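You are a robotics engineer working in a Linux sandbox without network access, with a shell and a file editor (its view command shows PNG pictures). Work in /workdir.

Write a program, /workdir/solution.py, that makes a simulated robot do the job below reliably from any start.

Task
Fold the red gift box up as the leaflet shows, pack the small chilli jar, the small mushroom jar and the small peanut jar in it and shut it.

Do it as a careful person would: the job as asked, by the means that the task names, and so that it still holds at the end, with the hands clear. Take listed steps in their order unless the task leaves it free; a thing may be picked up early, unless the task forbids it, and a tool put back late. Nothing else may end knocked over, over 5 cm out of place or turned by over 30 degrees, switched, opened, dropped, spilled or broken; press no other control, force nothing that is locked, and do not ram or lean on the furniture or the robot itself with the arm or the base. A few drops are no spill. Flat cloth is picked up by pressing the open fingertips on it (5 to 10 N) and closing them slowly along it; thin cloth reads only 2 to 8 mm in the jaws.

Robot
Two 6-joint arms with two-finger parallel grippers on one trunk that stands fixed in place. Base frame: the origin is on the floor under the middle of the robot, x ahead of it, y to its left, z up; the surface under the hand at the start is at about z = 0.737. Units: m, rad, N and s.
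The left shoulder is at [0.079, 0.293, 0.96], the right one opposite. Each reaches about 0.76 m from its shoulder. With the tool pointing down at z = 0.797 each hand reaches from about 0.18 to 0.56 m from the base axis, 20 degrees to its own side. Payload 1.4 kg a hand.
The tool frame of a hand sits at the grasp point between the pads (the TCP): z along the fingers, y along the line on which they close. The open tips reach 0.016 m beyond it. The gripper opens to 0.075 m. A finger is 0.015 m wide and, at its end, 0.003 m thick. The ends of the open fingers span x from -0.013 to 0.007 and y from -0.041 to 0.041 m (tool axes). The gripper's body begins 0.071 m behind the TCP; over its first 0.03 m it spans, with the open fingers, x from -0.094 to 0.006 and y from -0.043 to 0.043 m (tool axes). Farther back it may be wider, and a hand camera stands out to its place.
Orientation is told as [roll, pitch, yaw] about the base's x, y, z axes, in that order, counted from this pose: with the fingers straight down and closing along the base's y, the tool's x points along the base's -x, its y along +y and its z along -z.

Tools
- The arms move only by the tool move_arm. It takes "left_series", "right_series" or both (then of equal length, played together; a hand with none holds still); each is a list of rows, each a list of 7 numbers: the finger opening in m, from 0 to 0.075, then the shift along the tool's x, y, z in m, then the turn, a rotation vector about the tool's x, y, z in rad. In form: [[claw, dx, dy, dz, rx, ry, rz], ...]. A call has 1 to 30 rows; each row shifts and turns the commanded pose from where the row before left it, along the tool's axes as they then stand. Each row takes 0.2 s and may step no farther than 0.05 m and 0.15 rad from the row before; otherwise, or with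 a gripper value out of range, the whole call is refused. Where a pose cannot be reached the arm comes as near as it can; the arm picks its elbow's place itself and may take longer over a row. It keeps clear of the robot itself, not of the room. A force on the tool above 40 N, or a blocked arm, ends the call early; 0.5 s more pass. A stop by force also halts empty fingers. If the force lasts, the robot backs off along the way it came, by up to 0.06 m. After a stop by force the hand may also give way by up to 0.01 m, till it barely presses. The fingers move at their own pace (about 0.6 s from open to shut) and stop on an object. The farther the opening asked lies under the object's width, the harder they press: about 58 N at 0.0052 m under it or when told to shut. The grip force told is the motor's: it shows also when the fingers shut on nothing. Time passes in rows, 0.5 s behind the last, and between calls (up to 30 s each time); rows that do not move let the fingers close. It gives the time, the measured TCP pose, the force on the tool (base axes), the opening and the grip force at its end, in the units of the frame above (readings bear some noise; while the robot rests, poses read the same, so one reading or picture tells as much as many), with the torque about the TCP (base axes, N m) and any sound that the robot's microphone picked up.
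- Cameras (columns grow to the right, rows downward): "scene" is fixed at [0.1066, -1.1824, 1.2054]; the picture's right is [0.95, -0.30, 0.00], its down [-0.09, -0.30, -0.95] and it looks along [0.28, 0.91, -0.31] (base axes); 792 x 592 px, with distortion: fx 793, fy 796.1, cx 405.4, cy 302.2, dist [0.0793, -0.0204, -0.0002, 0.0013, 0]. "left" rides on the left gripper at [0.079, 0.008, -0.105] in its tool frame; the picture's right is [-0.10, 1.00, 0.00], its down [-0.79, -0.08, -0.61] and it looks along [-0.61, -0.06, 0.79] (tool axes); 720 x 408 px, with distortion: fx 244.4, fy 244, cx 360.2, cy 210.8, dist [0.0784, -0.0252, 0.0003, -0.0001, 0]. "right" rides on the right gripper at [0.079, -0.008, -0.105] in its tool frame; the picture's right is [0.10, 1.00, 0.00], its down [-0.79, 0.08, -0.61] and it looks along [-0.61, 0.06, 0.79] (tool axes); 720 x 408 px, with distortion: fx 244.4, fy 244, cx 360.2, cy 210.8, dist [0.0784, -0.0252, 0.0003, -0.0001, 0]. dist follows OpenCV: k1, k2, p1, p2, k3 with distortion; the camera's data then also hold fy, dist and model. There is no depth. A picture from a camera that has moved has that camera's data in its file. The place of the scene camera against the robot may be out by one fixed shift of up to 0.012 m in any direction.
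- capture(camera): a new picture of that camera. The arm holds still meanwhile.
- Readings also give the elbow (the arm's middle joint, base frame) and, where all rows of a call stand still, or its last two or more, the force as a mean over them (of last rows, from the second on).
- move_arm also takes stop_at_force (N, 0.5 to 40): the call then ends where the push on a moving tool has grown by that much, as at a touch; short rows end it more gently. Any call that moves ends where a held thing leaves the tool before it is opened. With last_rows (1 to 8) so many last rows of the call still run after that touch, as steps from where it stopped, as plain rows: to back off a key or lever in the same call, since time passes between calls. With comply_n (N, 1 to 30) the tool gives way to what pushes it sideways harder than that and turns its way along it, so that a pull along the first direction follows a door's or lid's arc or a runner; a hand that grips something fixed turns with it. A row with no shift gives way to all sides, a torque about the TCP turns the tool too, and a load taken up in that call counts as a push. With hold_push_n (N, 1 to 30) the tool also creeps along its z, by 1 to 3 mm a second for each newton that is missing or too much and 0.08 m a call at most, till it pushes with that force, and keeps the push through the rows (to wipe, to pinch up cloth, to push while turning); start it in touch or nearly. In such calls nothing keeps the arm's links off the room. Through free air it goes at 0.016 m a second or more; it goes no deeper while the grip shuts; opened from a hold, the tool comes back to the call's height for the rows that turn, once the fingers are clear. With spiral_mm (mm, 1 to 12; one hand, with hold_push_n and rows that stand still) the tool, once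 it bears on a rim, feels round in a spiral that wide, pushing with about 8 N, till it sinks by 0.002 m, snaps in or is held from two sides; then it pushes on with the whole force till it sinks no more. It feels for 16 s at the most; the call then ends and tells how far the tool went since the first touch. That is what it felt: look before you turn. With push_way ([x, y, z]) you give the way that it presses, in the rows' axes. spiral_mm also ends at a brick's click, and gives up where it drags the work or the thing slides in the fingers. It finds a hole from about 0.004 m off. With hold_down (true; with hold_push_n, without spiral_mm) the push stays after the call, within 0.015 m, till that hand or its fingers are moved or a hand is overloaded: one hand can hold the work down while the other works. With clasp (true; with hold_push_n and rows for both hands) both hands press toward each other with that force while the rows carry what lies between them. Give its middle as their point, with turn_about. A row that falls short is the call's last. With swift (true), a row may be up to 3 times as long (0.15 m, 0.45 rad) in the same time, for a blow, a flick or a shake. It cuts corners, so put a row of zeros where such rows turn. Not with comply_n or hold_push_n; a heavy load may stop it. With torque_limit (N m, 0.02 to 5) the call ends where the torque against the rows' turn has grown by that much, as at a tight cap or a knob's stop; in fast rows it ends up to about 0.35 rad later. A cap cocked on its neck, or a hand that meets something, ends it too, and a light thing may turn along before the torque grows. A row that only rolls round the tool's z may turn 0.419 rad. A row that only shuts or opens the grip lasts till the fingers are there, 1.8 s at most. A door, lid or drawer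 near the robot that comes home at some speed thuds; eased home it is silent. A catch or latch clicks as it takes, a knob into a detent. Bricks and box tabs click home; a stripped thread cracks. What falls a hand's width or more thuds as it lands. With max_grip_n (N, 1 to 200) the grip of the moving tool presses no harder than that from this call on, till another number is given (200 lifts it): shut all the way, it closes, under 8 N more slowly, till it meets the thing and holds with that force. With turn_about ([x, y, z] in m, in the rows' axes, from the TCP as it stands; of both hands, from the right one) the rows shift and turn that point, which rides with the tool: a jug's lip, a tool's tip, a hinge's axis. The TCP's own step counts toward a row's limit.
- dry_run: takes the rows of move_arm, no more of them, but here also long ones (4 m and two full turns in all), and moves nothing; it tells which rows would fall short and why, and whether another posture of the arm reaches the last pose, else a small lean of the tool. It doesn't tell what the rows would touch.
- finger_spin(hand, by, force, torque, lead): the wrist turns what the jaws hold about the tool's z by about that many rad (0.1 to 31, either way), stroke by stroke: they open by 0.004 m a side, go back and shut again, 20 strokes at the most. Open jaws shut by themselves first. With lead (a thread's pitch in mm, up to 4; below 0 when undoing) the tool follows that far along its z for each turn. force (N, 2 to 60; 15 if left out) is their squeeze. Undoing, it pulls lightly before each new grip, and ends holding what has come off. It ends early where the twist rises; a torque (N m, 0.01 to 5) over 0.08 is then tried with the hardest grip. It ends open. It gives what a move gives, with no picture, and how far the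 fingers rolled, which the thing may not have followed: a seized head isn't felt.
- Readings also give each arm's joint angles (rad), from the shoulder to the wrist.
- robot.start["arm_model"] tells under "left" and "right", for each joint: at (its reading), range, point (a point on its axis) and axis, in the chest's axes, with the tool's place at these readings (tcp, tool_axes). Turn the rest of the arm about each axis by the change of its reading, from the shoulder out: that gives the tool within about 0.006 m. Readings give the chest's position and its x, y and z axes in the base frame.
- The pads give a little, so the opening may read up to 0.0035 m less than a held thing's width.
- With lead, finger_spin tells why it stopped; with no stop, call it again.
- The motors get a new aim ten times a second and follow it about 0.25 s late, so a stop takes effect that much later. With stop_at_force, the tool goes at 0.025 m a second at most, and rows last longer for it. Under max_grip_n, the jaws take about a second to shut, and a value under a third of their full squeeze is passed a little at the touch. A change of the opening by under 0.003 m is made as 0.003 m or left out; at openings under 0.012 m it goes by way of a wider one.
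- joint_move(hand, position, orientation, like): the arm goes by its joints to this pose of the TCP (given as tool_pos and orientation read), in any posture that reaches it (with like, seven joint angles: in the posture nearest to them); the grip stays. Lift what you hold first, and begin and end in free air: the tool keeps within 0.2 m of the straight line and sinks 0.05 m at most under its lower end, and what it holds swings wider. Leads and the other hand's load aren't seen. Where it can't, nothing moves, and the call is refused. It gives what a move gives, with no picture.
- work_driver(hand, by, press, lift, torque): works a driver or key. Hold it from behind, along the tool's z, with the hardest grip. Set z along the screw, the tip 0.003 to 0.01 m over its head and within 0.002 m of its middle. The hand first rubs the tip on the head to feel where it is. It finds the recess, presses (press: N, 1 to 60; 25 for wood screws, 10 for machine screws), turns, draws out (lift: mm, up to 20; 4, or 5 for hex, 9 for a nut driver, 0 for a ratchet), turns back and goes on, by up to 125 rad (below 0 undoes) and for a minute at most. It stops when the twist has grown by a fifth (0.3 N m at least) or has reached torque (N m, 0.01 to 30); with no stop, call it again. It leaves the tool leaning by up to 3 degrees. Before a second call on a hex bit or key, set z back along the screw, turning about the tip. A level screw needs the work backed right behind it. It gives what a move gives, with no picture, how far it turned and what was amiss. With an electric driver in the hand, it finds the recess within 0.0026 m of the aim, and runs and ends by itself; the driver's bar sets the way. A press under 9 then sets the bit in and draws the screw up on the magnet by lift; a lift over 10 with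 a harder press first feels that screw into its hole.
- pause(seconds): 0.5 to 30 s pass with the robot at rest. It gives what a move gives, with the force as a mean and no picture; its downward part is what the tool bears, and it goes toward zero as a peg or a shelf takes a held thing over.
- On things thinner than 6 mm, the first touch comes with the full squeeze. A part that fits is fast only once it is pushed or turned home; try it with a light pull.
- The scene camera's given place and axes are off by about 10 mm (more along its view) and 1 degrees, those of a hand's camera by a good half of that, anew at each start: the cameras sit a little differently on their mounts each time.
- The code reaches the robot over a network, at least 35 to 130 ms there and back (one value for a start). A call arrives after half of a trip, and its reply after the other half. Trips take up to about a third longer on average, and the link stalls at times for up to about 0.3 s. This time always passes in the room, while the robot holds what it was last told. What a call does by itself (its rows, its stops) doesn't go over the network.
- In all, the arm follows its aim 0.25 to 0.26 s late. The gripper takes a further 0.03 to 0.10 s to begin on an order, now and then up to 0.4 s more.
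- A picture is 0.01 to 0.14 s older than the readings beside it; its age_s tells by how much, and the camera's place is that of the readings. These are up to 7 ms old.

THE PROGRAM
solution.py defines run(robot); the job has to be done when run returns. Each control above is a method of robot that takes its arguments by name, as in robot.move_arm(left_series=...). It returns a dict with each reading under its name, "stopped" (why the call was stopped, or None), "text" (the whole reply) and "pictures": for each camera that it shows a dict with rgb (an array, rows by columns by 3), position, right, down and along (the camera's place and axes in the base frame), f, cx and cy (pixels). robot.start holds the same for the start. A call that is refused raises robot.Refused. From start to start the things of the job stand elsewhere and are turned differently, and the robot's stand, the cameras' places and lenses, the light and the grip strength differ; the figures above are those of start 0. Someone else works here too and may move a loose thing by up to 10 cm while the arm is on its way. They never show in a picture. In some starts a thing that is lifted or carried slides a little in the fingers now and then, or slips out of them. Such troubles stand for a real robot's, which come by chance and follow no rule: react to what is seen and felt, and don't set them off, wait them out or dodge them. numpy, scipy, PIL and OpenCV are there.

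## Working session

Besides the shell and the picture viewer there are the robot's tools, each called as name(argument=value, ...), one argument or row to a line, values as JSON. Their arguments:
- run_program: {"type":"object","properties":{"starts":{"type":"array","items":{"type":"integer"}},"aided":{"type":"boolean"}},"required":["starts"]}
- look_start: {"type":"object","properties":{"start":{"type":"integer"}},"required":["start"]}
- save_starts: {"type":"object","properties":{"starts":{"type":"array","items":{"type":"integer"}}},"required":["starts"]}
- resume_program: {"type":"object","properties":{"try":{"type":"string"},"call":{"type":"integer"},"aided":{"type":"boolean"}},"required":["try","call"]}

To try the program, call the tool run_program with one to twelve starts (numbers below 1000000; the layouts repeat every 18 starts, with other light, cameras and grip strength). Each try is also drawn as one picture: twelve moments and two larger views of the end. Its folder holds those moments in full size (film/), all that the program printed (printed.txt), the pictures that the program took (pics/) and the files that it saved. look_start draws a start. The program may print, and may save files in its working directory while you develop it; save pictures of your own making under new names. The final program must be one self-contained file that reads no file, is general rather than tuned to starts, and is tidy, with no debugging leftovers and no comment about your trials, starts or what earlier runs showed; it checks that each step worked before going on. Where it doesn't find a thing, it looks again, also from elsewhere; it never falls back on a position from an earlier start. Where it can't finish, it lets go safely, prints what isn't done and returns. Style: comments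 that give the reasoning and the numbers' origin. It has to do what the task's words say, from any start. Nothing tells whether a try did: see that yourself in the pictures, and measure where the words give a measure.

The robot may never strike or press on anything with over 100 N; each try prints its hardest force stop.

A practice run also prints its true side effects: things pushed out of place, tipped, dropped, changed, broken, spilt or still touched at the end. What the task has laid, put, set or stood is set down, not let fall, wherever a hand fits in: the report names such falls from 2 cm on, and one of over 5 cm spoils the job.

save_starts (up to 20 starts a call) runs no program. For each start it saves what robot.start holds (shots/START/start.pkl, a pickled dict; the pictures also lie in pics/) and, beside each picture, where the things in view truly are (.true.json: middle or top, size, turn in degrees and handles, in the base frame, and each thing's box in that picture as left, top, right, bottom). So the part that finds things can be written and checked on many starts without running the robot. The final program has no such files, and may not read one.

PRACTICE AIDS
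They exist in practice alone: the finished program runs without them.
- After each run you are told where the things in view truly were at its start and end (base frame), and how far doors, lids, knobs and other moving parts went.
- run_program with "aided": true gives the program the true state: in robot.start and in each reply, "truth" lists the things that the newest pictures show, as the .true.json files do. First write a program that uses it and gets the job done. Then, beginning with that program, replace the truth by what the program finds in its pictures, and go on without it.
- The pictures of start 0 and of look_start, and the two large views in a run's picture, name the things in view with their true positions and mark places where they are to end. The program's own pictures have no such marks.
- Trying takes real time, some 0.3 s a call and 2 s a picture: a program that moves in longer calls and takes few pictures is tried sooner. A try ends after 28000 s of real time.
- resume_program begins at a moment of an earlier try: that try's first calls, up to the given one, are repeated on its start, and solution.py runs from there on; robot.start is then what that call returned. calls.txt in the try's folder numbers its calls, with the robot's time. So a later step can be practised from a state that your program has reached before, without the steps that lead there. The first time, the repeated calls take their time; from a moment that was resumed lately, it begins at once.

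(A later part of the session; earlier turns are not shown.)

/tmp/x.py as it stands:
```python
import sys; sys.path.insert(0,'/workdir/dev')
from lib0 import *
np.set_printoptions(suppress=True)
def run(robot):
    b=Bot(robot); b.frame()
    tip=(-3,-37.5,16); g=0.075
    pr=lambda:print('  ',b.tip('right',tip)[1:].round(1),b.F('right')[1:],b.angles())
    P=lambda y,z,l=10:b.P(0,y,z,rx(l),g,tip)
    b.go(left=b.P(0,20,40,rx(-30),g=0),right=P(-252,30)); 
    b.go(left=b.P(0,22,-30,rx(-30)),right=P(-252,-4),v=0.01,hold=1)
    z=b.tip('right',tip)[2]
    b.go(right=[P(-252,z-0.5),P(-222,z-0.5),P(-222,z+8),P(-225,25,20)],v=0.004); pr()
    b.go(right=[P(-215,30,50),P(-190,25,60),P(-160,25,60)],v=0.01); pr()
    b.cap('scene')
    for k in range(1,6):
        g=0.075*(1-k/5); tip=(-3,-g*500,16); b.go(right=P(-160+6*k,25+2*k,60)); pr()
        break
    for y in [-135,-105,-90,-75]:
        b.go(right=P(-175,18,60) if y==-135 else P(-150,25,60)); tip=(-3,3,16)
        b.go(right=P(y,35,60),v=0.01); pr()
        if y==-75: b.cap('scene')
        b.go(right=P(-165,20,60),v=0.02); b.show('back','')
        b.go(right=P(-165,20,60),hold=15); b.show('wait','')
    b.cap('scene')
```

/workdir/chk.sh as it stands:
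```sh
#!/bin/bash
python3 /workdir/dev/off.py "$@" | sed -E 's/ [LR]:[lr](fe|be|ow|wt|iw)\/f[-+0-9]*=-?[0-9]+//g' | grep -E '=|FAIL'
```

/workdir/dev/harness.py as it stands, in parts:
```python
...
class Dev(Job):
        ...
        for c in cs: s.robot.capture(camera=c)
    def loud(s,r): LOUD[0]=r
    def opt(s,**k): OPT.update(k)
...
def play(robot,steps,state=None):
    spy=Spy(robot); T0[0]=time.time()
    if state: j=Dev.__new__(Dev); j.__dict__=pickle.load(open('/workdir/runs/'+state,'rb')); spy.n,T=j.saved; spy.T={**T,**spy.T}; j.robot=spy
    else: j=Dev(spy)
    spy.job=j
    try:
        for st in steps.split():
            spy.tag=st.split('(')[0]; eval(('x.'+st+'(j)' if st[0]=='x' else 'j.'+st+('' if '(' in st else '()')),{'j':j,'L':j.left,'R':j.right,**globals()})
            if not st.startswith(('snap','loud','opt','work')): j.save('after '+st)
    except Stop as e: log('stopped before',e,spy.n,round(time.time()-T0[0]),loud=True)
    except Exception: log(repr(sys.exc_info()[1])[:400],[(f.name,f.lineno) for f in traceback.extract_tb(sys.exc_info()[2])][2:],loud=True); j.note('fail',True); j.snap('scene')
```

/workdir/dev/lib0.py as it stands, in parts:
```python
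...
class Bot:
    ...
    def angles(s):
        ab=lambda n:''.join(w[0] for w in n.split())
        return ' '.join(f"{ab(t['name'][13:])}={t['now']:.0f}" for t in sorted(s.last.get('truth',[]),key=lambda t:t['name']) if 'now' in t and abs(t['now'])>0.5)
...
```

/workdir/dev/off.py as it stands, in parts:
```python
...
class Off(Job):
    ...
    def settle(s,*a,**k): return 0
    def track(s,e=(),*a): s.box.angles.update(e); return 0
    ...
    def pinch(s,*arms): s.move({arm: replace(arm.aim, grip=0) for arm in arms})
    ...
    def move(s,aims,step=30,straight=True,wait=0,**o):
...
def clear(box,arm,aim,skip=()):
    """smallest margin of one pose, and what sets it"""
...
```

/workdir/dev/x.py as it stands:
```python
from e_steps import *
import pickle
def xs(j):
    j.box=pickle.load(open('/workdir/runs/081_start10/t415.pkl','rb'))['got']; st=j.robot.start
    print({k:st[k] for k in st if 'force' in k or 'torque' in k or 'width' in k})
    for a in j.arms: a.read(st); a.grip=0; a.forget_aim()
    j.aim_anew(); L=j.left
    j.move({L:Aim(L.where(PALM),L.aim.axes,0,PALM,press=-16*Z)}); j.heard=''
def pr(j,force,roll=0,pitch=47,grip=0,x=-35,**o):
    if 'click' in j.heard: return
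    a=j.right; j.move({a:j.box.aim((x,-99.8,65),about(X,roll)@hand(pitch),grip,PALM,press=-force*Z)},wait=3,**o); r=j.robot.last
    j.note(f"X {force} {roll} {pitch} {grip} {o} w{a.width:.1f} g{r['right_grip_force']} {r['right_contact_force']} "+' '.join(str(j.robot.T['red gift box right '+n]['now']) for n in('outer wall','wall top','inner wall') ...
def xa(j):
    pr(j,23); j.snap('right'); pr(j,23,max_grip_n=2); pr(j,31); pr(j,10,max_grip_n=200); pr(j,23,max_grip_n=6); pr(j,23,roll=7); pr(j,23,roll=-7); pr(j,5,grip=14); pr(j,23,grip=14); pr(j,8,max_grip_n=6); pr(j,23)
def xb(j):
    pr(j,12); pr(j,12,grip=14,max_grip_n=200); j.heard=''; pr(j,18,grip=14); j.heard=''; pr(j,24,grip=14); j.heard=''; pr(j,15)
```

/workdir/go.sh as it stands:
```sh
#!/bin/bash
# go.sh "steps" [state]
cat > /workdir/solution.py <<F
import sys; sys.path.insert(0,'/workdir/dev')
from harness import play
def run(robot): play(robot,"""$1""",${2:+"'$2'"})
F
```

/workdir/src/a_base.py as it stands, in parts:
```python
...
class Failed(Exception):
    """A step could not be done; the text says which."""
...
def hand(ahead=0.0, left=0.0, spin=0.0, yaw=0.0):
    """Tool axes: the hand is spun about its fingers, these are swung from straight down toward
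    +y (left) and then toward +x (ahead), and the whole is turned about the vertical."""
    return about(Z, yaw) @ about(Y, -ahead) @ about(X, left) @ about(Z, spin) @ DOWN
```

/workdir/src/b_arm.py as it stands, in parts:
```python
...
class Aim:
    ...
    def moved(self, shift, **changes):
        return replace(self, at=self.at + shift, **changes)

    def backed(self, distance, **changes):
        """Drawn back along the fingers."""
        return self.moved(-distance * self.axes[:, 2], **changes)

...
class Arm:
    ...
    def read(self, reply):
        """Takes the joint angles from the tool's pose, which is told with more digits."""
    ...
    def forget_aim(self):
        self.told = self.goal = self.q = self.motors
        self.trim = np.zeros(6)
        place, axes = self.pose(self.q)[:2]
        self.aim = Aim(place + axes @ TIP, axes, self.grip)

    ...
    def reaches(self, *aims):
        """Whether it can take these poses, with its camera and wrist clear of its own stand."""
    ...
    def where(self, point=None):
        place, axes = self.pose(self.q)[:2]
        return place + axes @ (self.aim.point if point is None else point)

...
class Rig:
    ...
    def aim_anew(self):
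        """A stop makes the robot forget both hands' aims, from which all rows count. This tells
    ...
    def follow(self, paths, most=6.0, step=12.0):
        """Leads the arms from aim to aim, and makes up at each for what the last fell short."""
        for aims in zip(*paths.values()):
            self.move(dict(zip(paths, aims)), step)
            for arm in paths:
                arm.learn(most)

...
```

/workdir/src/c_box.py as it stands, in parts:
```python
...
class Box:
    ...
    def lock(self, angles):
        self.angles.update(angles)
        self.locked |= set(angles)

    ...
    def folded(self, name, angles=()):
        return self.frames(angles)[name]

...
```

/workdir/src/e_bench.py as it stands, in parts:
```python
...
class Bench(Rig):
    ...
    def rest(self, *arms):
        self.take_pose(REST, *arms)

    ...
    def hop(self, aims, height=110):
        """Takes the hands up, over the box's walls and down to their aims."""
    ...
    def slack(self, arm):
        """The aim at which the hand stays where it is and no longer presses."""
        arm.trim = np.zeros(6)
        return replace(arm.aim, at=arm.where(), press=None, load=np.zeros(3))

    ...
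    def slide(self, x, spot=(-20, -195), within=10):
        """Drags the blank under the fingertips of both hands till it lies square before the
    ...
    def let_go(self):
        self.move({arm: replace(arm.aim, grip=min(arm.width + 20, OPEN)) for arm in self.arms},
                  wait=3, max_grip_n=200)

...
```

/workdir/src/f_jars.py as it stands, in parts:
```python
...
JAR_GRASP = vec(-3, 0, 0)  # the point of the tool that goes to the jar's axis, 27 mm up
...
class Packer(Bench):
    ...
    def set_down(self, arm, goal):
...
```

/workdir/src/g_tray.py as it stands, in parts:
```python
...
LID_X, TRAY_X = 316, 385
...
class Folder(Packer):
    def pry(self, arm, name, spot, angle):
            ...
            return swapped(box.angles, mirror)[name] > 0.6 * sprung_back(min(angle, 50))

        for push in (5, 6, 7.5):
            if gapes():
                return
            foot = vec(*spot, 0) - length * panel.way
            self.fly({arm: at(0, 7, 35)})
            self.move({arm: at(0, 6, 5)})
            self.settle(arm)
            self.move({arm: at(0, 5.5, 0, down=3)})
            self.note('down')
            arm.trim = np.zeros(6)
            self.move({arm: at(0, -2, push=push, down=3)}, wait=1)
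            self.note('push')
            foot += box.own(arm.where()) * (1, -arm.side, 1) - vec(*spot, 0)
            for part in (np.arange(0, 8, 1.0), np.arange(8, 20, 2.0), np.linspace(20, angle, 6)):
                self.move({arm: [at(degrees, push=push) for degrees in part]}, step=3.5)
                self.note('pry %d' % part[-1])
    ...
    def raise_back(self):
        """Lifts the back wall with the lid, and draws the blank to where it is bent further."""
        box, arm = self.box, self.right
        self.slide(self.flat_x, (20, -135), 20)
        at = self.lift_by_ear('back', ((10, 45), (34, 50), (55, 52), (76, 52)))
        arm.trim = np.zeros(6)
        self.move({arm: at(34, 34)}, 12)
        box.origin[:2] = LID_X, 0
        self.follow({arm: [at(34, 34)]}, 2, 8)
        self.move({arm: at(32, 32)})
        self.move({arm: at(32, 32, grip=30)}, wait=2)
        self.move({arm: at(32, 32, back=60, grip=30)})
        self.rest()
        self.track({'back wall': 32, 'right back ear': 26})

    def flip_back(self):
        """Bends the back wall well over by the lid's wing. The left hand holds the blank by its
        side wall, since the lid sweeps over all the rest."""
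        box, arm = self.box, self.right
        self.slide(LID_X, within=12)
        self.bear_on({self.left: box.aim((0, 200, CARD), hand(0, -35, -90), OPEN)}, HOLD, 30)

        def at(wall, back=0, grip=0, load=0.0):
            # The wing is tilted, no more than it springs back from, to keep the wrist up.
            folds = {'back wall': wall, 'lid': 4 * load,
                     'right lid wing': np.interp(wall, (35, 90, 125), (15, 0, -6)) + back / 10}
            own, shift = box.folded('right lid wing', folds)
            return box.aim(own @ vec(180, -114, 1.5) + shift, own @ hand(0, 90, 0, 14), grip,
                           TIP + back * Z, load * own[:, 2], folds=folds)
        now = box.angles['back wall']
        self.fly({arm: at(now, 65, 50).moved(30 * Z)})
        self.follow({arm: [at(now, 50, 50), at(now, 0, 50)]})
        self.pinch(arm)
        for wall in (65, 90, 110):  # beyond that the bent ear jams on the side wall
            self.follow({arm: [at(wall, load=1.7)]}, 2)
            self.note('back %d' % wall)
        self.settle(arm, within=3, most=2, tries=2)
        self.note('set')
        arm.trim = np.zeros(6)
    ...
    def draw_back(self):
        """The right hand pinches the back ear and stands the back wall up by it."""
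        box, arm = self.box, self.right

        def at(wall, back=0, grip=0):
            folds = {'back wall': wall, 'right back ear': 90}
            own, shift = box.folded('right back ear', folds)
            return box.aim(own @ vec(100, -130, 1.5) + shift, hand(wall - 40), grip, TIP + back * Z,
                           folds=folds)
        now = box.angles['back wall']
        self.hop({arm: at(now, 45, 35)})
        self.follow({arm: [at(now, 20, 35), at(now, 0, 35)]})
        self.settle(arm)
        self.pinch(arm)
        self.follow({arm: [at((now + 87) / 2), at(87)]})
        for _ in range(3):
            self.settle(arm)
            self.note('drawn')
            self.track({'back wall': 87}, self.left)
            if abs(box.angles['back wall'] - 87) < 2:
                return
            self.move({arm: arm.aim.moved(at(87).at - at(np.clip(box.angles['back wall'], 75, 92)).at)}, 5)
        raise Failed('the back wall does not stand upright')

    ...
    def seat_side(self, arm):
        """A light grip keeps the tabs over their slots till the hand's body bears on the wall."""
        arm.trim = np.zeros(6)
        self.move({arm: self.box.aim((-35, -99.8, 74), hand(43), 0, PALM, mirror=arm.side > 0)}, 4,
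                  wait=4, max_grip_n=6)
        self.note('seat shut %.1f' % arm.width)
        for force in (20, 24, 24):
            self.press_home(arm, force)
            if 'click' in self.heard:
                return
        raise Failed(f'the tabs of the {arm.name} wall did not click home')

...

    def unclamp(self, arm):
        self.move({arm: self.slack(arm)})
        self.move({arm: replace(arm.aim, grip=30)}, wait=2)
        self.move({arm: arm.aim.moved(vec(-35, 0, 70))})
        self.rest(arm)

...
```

```bash
cd /workdir; python3 dev/off.py "draw_back" X=385 fw=76 bw=52 fe=89 be=89 row=51 rwt=35 riw=68 far=4; echo; python3 dev/off.py "raise_side_again(R)" X=385 fw=87 bw=87 fe=89 be=89 row=51 rwt=35 riw=68 far=4;  python3 dev/off.py "raise_side_again(R)" X=385 fw=87 bw=87 fe=89 be=89 row=45 rwt=28 riw=50 far=4
```

```text
draw_back:224 {'bw': 52, 'rbe': 90} R:riw/f-1=-3
draw_back:224 {'bw': 52, 'rbe': 90} R:riw/f-20=-5
draw_back:226 {'bw': 52, 'rbe': 90} R:riw/f34=-7
draw_back:227 {'bw': 70, 'rbe': 90} R:riw/f39=-8
draw_back:227 {'bw': 87, 'rbe': 90} R:riw/f62=-11

raise_side_again:295 {'row': 51} R:riw/f+-2=0
raise_side_again:295 {'row': 70} R:riw/f+-2=3
raise_side_again:295 {'row': 45} R:riw/f+28=-4
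raise_side_again:295 {'row': 66} R:riw/f+26=-6
raise_side_again:295 {'row': 88} R:riw/f+9=-3
```

```bash
cd /workdir; cat > /tmp/s.py <<'E'
import sys; sys.path[:0]=['/workdir/dev','/workdir/src']
from off import *
import off as O
j=Off(385,dict(fw=76,bw=52,fe=89,be=89,row=51,rwt=35,riw=68)); box=j.box
res=[]
for px,py,dp,lean in product((100,108,114),(-115,-122,-130),(-40,-50,-60),(0,)):
    o=[]
    for wall in (48,68,87):
        folds={'back wall':wall,'right back ear':90}; own,sh=box.folded('right back ear',folds)
        aim=box.aim(own@vec(px,py,1.5)+sh,hand(wall+dp),2 if wall>50 else 30,TIP,folds=folds)
        o.append(clear(box,j.right,aim,('rbe',)))
    res.append((min(o),px,py,dp,[(round(a),b) for a,b in o]))
for r in sorted(res)[::-1][:8]: print(r[1:])
E
python3 /tmp/s.py
```

```text
(114, -115, -40, [(6, 'l'), (-7, 'riw'), (-7, 'riw')])
(114, -130, -40, [(7, 'riw'), (-5, 'riw'), (-7, 'riw')])
(114, -122, -40, [(12, 'riw'), (-6, 'riw'), (-7, 'riw')])
(114, -122, -50, [(-6, 'rlw'), (-6, 'rlw'), (-7, 'riw')])
(114, -130, -50, [(1, 'rlw'), (-5, 'riw'), (-7, 'riw')])
(108, -122, -50, [(-6, 'rlw'), (-7, 'riw'), (-7, 'riw')])
(108, -130, -50, [(1, 'rlw'), (-7, 'riw'), (-7, 'riw')])
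(108, -130, -40, [(3, 'riw'), (-7, 'riw'), (-9, 'riw')])
```

```bash
cd /workdir; cat src/f_jars.py; for s in 29 34 35 27; do grep -A1 "fail the tabs\|fail a move" runs/085_start$s/log.txt | grep track | cut -c1-150; done
```

```text
from e_bench import *
# ------------------------------------------------------------------------------------------
# The jars
# ------------------------------------------------------------------------------------------

JAR_GRASP = vec(-3, 0, 0)  # the point of the tool that goes to the jar's axis, 27 mm up
# Places clear of the blank and of the hands that fold it, on the left or mirrored on the right.
PARKING = [(612, 275), (612, 188), (540, 335), (470, 405), (385, 405), (540, 420), (430, 480)]
LOW_PARTS = [(0, 42, 10), (0, -42, 10), (-20, 45, -5), (-20, -45, -5), CAMERA]  # of the open hand


def in_the_way(jar):
    """Whether the blank or a hand comes by there at less than a jar's height."""
    return any(jar[0] < x and abs(jar[1]) < y for x, y in ((500, 385), (600, 315), (900, 175)))


class Packer(Bench):
    def __init__(self, robot):
        super().__init__(robot)
        self.jars = dict.fromkeys(LID_COLOURS)  # the places of those that are not yet packed
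        self.overview = []
        self.doubted = np.zeros(3)
        self.way = []  # of the jar that is carried, from where it stood

    def seek_jars(self, views=()):
        """Finds the jars, if need be from more and more places."""
        table = self.box.origin[2]
        poses = OVERVIEWS + [((330, -420, 190), hand(10, yaw=-30)), ((420, -260, 190), hand(35, 25))]
        self.overview = list(views)
        while True:
            if len(self.overview) > 3:
                found = {name: find_jar(self.overview, name, table) for name in self.jars}
                if all(place is not None for place in found.values()):
                    self.jars = found
                    return
            if not poses:
                raise Failed('a jar was not found')
            self.take_pose(poses.pop(0))
            self.overview += self.look()

    def jar_aim(self, arm, name, place, pitch):
        """How the hand can hold a jar that stands at `place`, or None."""
        way = place - arm.points[0]
        others = [jar for other, jar in self.jars.items() if other != name]
        for swing in (0, 20, -20, 40, -40, 60, -60, 80, -80):
            yaw = np.degrees(np.arctan2(way[1], way[0])) + swing
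            aim = Aim(place + 27 * Z, hand(pitch, yaw=yaw), OPEN, JAR_GRASP)
            parts = np.vstack([aim.backed(distance).world(LOW_PARTS) for distance in (0, 25)])
            on_box = self.box.locked and inside(FLOOR, self.box.own(parts)[:, :2], 50).any()
            room = min([np.linalg.norm(parts - jar - 25 * Z, axis=1).min() for jar in others] + [99])
            if room > 42 and not on_box and arm.reaches(aim, aim.backed(60)):
                return aim
        return None

    def pick(self, arm, name, pitch):
        """Takes a jar; returns how far above its foot the hand holds it."""
        place = self.jars[name]
        aim = self.jar_aim(arm, name, place, pitch)
        self.hop({arm: aim.backed(60)}, 90)
        # Someone may have moved it while the hand was on its way. If a new search finds it at the
        # same place, it was only hard to see from here.
        seen = find_jar(self.look(arm), name, place[2], place - 21, place + 22, 0.2)
        self.note('jar seen %s' % (seen if seen is None else seen - place))
        if (seen is None or np.linalg.norm(seen - place) > 12) and np.linalg.norm(place - self.doubted) > 5:
            self.doubted = place
            raise Failed(f'the {name} jar is no longer where it was')
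        self.follow({arm: [aim.backed(35), aim]})
        self.settle(arm, within=2.5, tries=2)
        self.move({arm: replace(aim, grip=0)}, wait=3)
        self.note('jar %.1f' % arm.width)
        self.check_hold(arm)
        return arm.where()[2] - place[2]

    def check_hold(self, arm):
        if not 35 < arm.width < 52:
            raise Failed('the hand has no jar')

    def lifted(self, arm, aim, height):
        """Raised, and drawn in a little, since the arm reaches less far higher up."""
        return aim.moved(height * Z - 0.4 * height * unit((aim.at - arm.points[0]) * (1, 1, 0))
                         * (np.linalg.norm((aim.at - arm.points[0])[:2]) > 420))

    def carry(self, arm, *aims):
        self.way = [arm.aim, self.lifted(arm, arm.aim, 62), *aims]
        self.move({arm: self.way[1]})
        self.fly({arm: self.way[2:]}, True)

    def let_go(self):
        """A jar that is still in a hand is first taken back to where it stood."""
        for arm in self.arms:
            if self.way and arm.grip == 0 and arm.width > 35:
                last = np.argmin([np.linalg.norm(aim.at - arm.where(JAR_GRASP)) for aim in self.way])
                self.fly({arm: self.way[max(last, 1):0:-1]}, True)
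                self.set_down(arm, self.way[0])
        self.way = []
        super().let_go()

    def set_down(self, arm, goal):
        self.check_hold(arm)
        self.follow({arm: [goal.moved(35 * Z), goal.moved(8 * Z)]})
        self.move({arm: [goal, replace(goal, press=-3 * Z)]}, 4)
        self.note('jar down')
        self.check_hold(arm)
        goal = self.slack(arm)
        self.move({arm: goal})
        self.move({arm: replace(goal, grip=arm.width + 10)}, wait=2)

    def park(self, name):
        """Moves a jar to the nearest free place that is out of the way."""
        jar = self.jars[name]
        arm = self.left if jar[1] > -60 else self.right
        places = [vec(x, arm.side * y, jar[2]) for x, y in PARKING]
        places = [place for place in sorted(places, key=lambda place: np.linalg.norm(place - jar))
                  if all(np.linalg.norm(place - self.jars[other]) > 78 for other in self.jars if other != name)
                  and (np.linalg.norm(place - jar) < 80 or is_bare(self.overview, place))]
        for place, pitch in product(places, (30, 40, 50, 15)):
            goal = self.jar_aim(arm, name, place, pitch)
            if goal and self.jar_aim(arm, name, jar, pitch):
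                goal = goal.moved((self.pick(arm, name, pitch) - 27) * Z, grip=0)
                self.carry(arm, self.lifted(arm, goal, 62))
                self.set_down(arm, goal)
                self.move({arm: arm.aim.backed(70, grip=OPEN)})
                self.jars[name] = place
                return
        raise Failed(f'the {name} jar cannot be moved out of the way')

    def clear_table(self):
        self.park(min((name for name in self.jars if in_the_way(self.jars[name])),
                      key=lambda name: self.jars[name][0]))

    def pack(self):
        """Two jars go to the back corners and one to the front, 15 mm or more from one another,
        the walls, the wings and the flap. The hand leans so that it passes between the front
        wall and the upright lid."""
        box = self.box
        spot, pitch, side = [((-16, 0), 33, 1), ((22, 48), 45, 1), ((22, -48), 45, -1)][len(self.jars) - 1]
        name = max(self.jars, key=lambda name: side * self.jars[name][1])
        arm = self.left if self.jars[name][1] > -60 else self.right
        if not self.jar_aim(arm, name, self.jars[name], pitch):
            self.park(name)
        goal = box.aim((*spot, CARD + self.pick(arm, name, pitch)), hand(pitch), 0, JAR_GRASP)
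        # The way leads round the lid's wing, to a gate beside the box.
        gate = box.aim((-15, arm.side * 225, 112), hand(pitch), 0, JAR_GRASP)
        behind = [gate.moved(box.axes @ (110, arm.side * 25, -20))] * int(box.own(arm.aim.at)[0] > 120)
        self.carry(arm, *behind, gate, goal.moved(80 * Z - 10 * X))
        self.settle(arm, within=3, tries=2)
        self.set_down(arm, goal)
        del self.jars[name]
        self.move({arm: [arm.aim.moved(65 * Z - 10 * X), replace(gate, grip=OPEN)]})
        self.rest()
        self.track()
368 track (342,-25,-0) e(-0.4,-1.9,0.8) fw=77 bw=50 l=16 lfe=83/82 lbe=87/88 rfe=67/88 rbe=91/86 row=88/52 rwt=54/32 riw=5/70 rlw=4/2 4.1s
387 track (352,-22,-4) e(1.9,-3.3,1.0) fw=75 bw=54 l=14 lfe=88/87 lbe=84/87 rfe=70/88 rbe=89/85 row=96/52 rwt=51/36 riw=-1/69 rlw=5/1 4.2s
362 track (359,-24,-3) e(-1.1,-0.7,0.4) fw=78 bw=52 l=13 lfe=86/85 lbe=88 rfe=71/88 rbe=92/84 row=92/51 rwt=28/35 riw=88/68 rlw=2/1 3.5s
114 track (299,1,-1) e(-1.8,0.2,0.1) rbe=-2/0 0.6s
390 track (346,-28,-2) e(0.6,-0.7,0.1) fw=77 bw=53 l=12 lfe=88/87 lbe=89/87 rfe=66/88 rbe=85/85 row=89/51 rwt=59/35 riw=1/71 rlw=1/1 13.6s
```

```bash
cd /workdir; cat > /tmp/e.py <<'E'
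import sys; sys.path.insert(0,'dev'); from ed import sub
sub('g_tray','''    def flip_back(self):''','''    def by_wing(self, wall, back=0, grip=0, load=0.0):
        """The right hand's hold on the lid's wing, with the back wall at this angle. The wing is
        tilted, no more than it springs back from, to keep the wrist up."""
        folds = {'back wall': wall, 'lid': self.box.angles['lid'] + 4 * load,
                 'right lid wing': np.interp(wall, (35, 90, 125), (15, 0, -6)) + back / 10}
        own, shift = self.box.folded('right lid wing', folds)
        return self.box.aim(own @ vec(180, -114, 1.5) + shift, own @ hand(0, 90, 0, 14), grip,
                            TIP + back * Z, load * own[:, 2], folds=folds)

    def by_ear(self, wall, back=0, grip=0):
        """Its hold on the back ear, once that is folded in."""
        folds = {'back wall': wall}
        own, shift = self.box.folded('right back ear', folds)
        return self.box.aim(own @ vec(100, -130, 1.5) + shift, hand(wall - 40), grip, TIP + back * Z,
                            folds=folds)

    def flip_back(self):''')
sub('g_tray','''        box, arm = self.box, self.right
        self.slide(LID_X, within=12)''','''        box, arm, at = self.box, self.right, self.by_wing
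        self.slide(LID_X, within=12)''')
sub('g_tray','''
        def at(wall, back=0, grip=0, load=0.0):
            # The wing''','''        now = box.angles['back wall']
''','''        now = box.angles['back wall']
''') if 0 else None
s=open('src/g_tray.py').read()
a=s.index("\n        def at(wall, back=0, grip=0, load=0.0):"); b=s.index("        now = box.angles['back wall']",a)
s=s[:a]+s[b:]
a=s.index('        """The right hand pinches the back ear and stands'); b=s.index("        self.settle(arm)\n        self.pinch(arm)",a)
s=s[:a]+'''        """The right hand stands the back wall up by its ear, or by the lid's wing if a side wall
        that has sprung open hangs over the ear."""
        box, arm = self.box, self.right
        at = self.by_ear if box.angles['right outer wall'] < 25 else self.by_wing
        now = box.angles['back wall']
        self.hop({arm: at(now, 45, 35)})
        self.follow({arm: [at(now, 20, 35), at(now, 0, 35)]})
'''+s[b:]
open('src/g_tray.py','w').write(s)
sub('g_tray','''        raise Failed(f'the tabs''','''        self.unclamp(arm, OPEN)
        raise Failed(f'the tabs''')
sub('g_tray','''    def unclamp(self, arm):
        self.move({arm: self.slack(arm)})
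        self.move({arm: replace(arm.aim, grip=30)}, wait=2)''','''    def unclamp(self, arm, grip=30):
        self.move({arm: self.slack(arm)})
        self.move({arm: replace(arm.aim, grip=grip)}, wait=2)''')
sub('e_bench','''    def let_go(self):''','''    def let_go(self, arm):
        self.move({arm: replace(arm.aim, grip=min(arm.width + 25, OPEN))}, wait=3, max_grip_n=200)

    def back_off(self):
        """Lets go of whatever the hands hold and takes them clear, the one that holds the box last."""
        arms = sorted(self.arms, key=lambda arm: arm.aim.press is not None)
        for arm in arms:
            arm.forget_aim()
        self.aim_anew()
        for arm in arms:
            self.let_go(arm)
            if arm.aim.at[2] < TABLE_GUESS + 170 or abs(arm.aim.at[1]) < 180:
                ways = [arm.aim.backed(distance) for distance in (90, 60, 30)]
                away = next((aim for aim in ways if arm.reaches(aim)), ways[-1])
                above = away.moved(max(TABLE_GUESS + 120 - away.at[2], 0) * Z)
                self.move({arm: [away] + [above] * arm.reaches(above)})
        self.rest()
#END''')
s=open('src/e_bench.py').read(); open('src/e_bench.py','w').write(s[:s.index('#END')])
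sub('f_jars','''    def let_go(self):
        """A jar that is still in a hand is first taken back to where it stood."""
        for arm in self.arms:
            if self.way and arm.grip == 0 and arm.width > 35:
                last = np.argmin([np.linalg.norm(aim.at - arm.where(JAR_GRASP)) for aim in self.way])
                self.fly({arm: self.way[max(last, 1):0:-1]}, True)
                self.set_down(arm, self.way[0])
        self.way = []
        super().let_go()
''','''    def let_go(self, arm):
        """A jar that is still in the hand is first taken back to where it stood."""
        if self.way and arm.grip == 0 and arm.width > 35:
            last = np.argmin([np.linalg.norm(aim.at - arm.where(JAR_GRASP)) for aim in self.way])
            self.fly({arm: self.way[max(last, 1):0:-1]}, True)
            self.set_down(arm, self.way[0])
        super().let_go(arm)
''')
sub('f_jars','''        self.move({arm: replace(goal, grip=arm.width + 10)}, wait=2)
''','''        self.move({arm: replace(goal, grip=arm.width + 10)}, wait=2)
        self.way = []
''')
E
python3 /tmp/e.py; python3 dev/off.py "draw_back" X=385 fw=76 bw=52 l=12 fe=89 be=89 row=51 rwt=35 riw=68 far=4; echo;  python3 dev/off.py "draw_back" X=385 fw=62 bw=41 fe=89 be=89 far=4; echo; ./chk.sh "flip_back" X=316 bw=33 rbe=28 far=4; sed -n '/def flip_back/,/def raise_front/p' src/g_tray.py
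cat >> dev/harness.py <<'E'
E
python3 - <<'E'
import re
s=open('/workdir/dev/harness.py').read()
s=s.replace("    spy.job=j\n","    spy.job=j\n    if not hasattr(j,'bent'): j.bent=Counter({'front wall':137,'back wall':110,'lid':8})\n")
s=s.replace("    def loud(s,r)","    def lockears(s): s.box.lock({n:89. for n in PANELS if 'ear' in n}); s.track({'lid':5})\n    def loud(s,r)")
open('/workdir/dev/harness.py','w').write(s)
E
./go.sh "opt(fails=2,fix=False) work"
```

```text
    def flip_back(self):
        """Bends the back wall well over by the lid's wing. The left hand holds the blank by its
        side wall, since the lid sweeps over all the rest."""
        box, arm, at = self.box, self.right, self.by_wing
        self.slide(LID_X, within=12)
        self.bear_on({self.left: box.aim((0, 200, CARD), hand(0, -35, -90), OPEN)}, HOLD, 30)
        now = box.angles['back wall']
        self.fly({arm: at(now, 65, 50).moved(30 * Z)})
        self.follow({arm: [at(now, 50, 50), at(now, 0, 50)]})
        self.pinch(arm)
        for wall in (65, 90, 110):  # beyond that the bent ear jams on the side wall
            self.follow({arm: [at(wall, load=1.7)]}, 2)
            self.note('back %d' % wall)
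        self.settle(arm, within=3, most=2, tries=2)
        self.note('set')
        arm.trim = np.zeros(6)
        self.move({arm: [at(95, load=1), at(75, load=0.5), at(55)]}, 20)
        self.move({arm: at(55, 0, 40)}, wait=2)
        self.move({arm: at(55, 65, 40)})
        self.let_up(self.left, height=30)
        self.rest()
        self.track({'back wall': 54, 'lid': 2})

    def raise_front(self):
```

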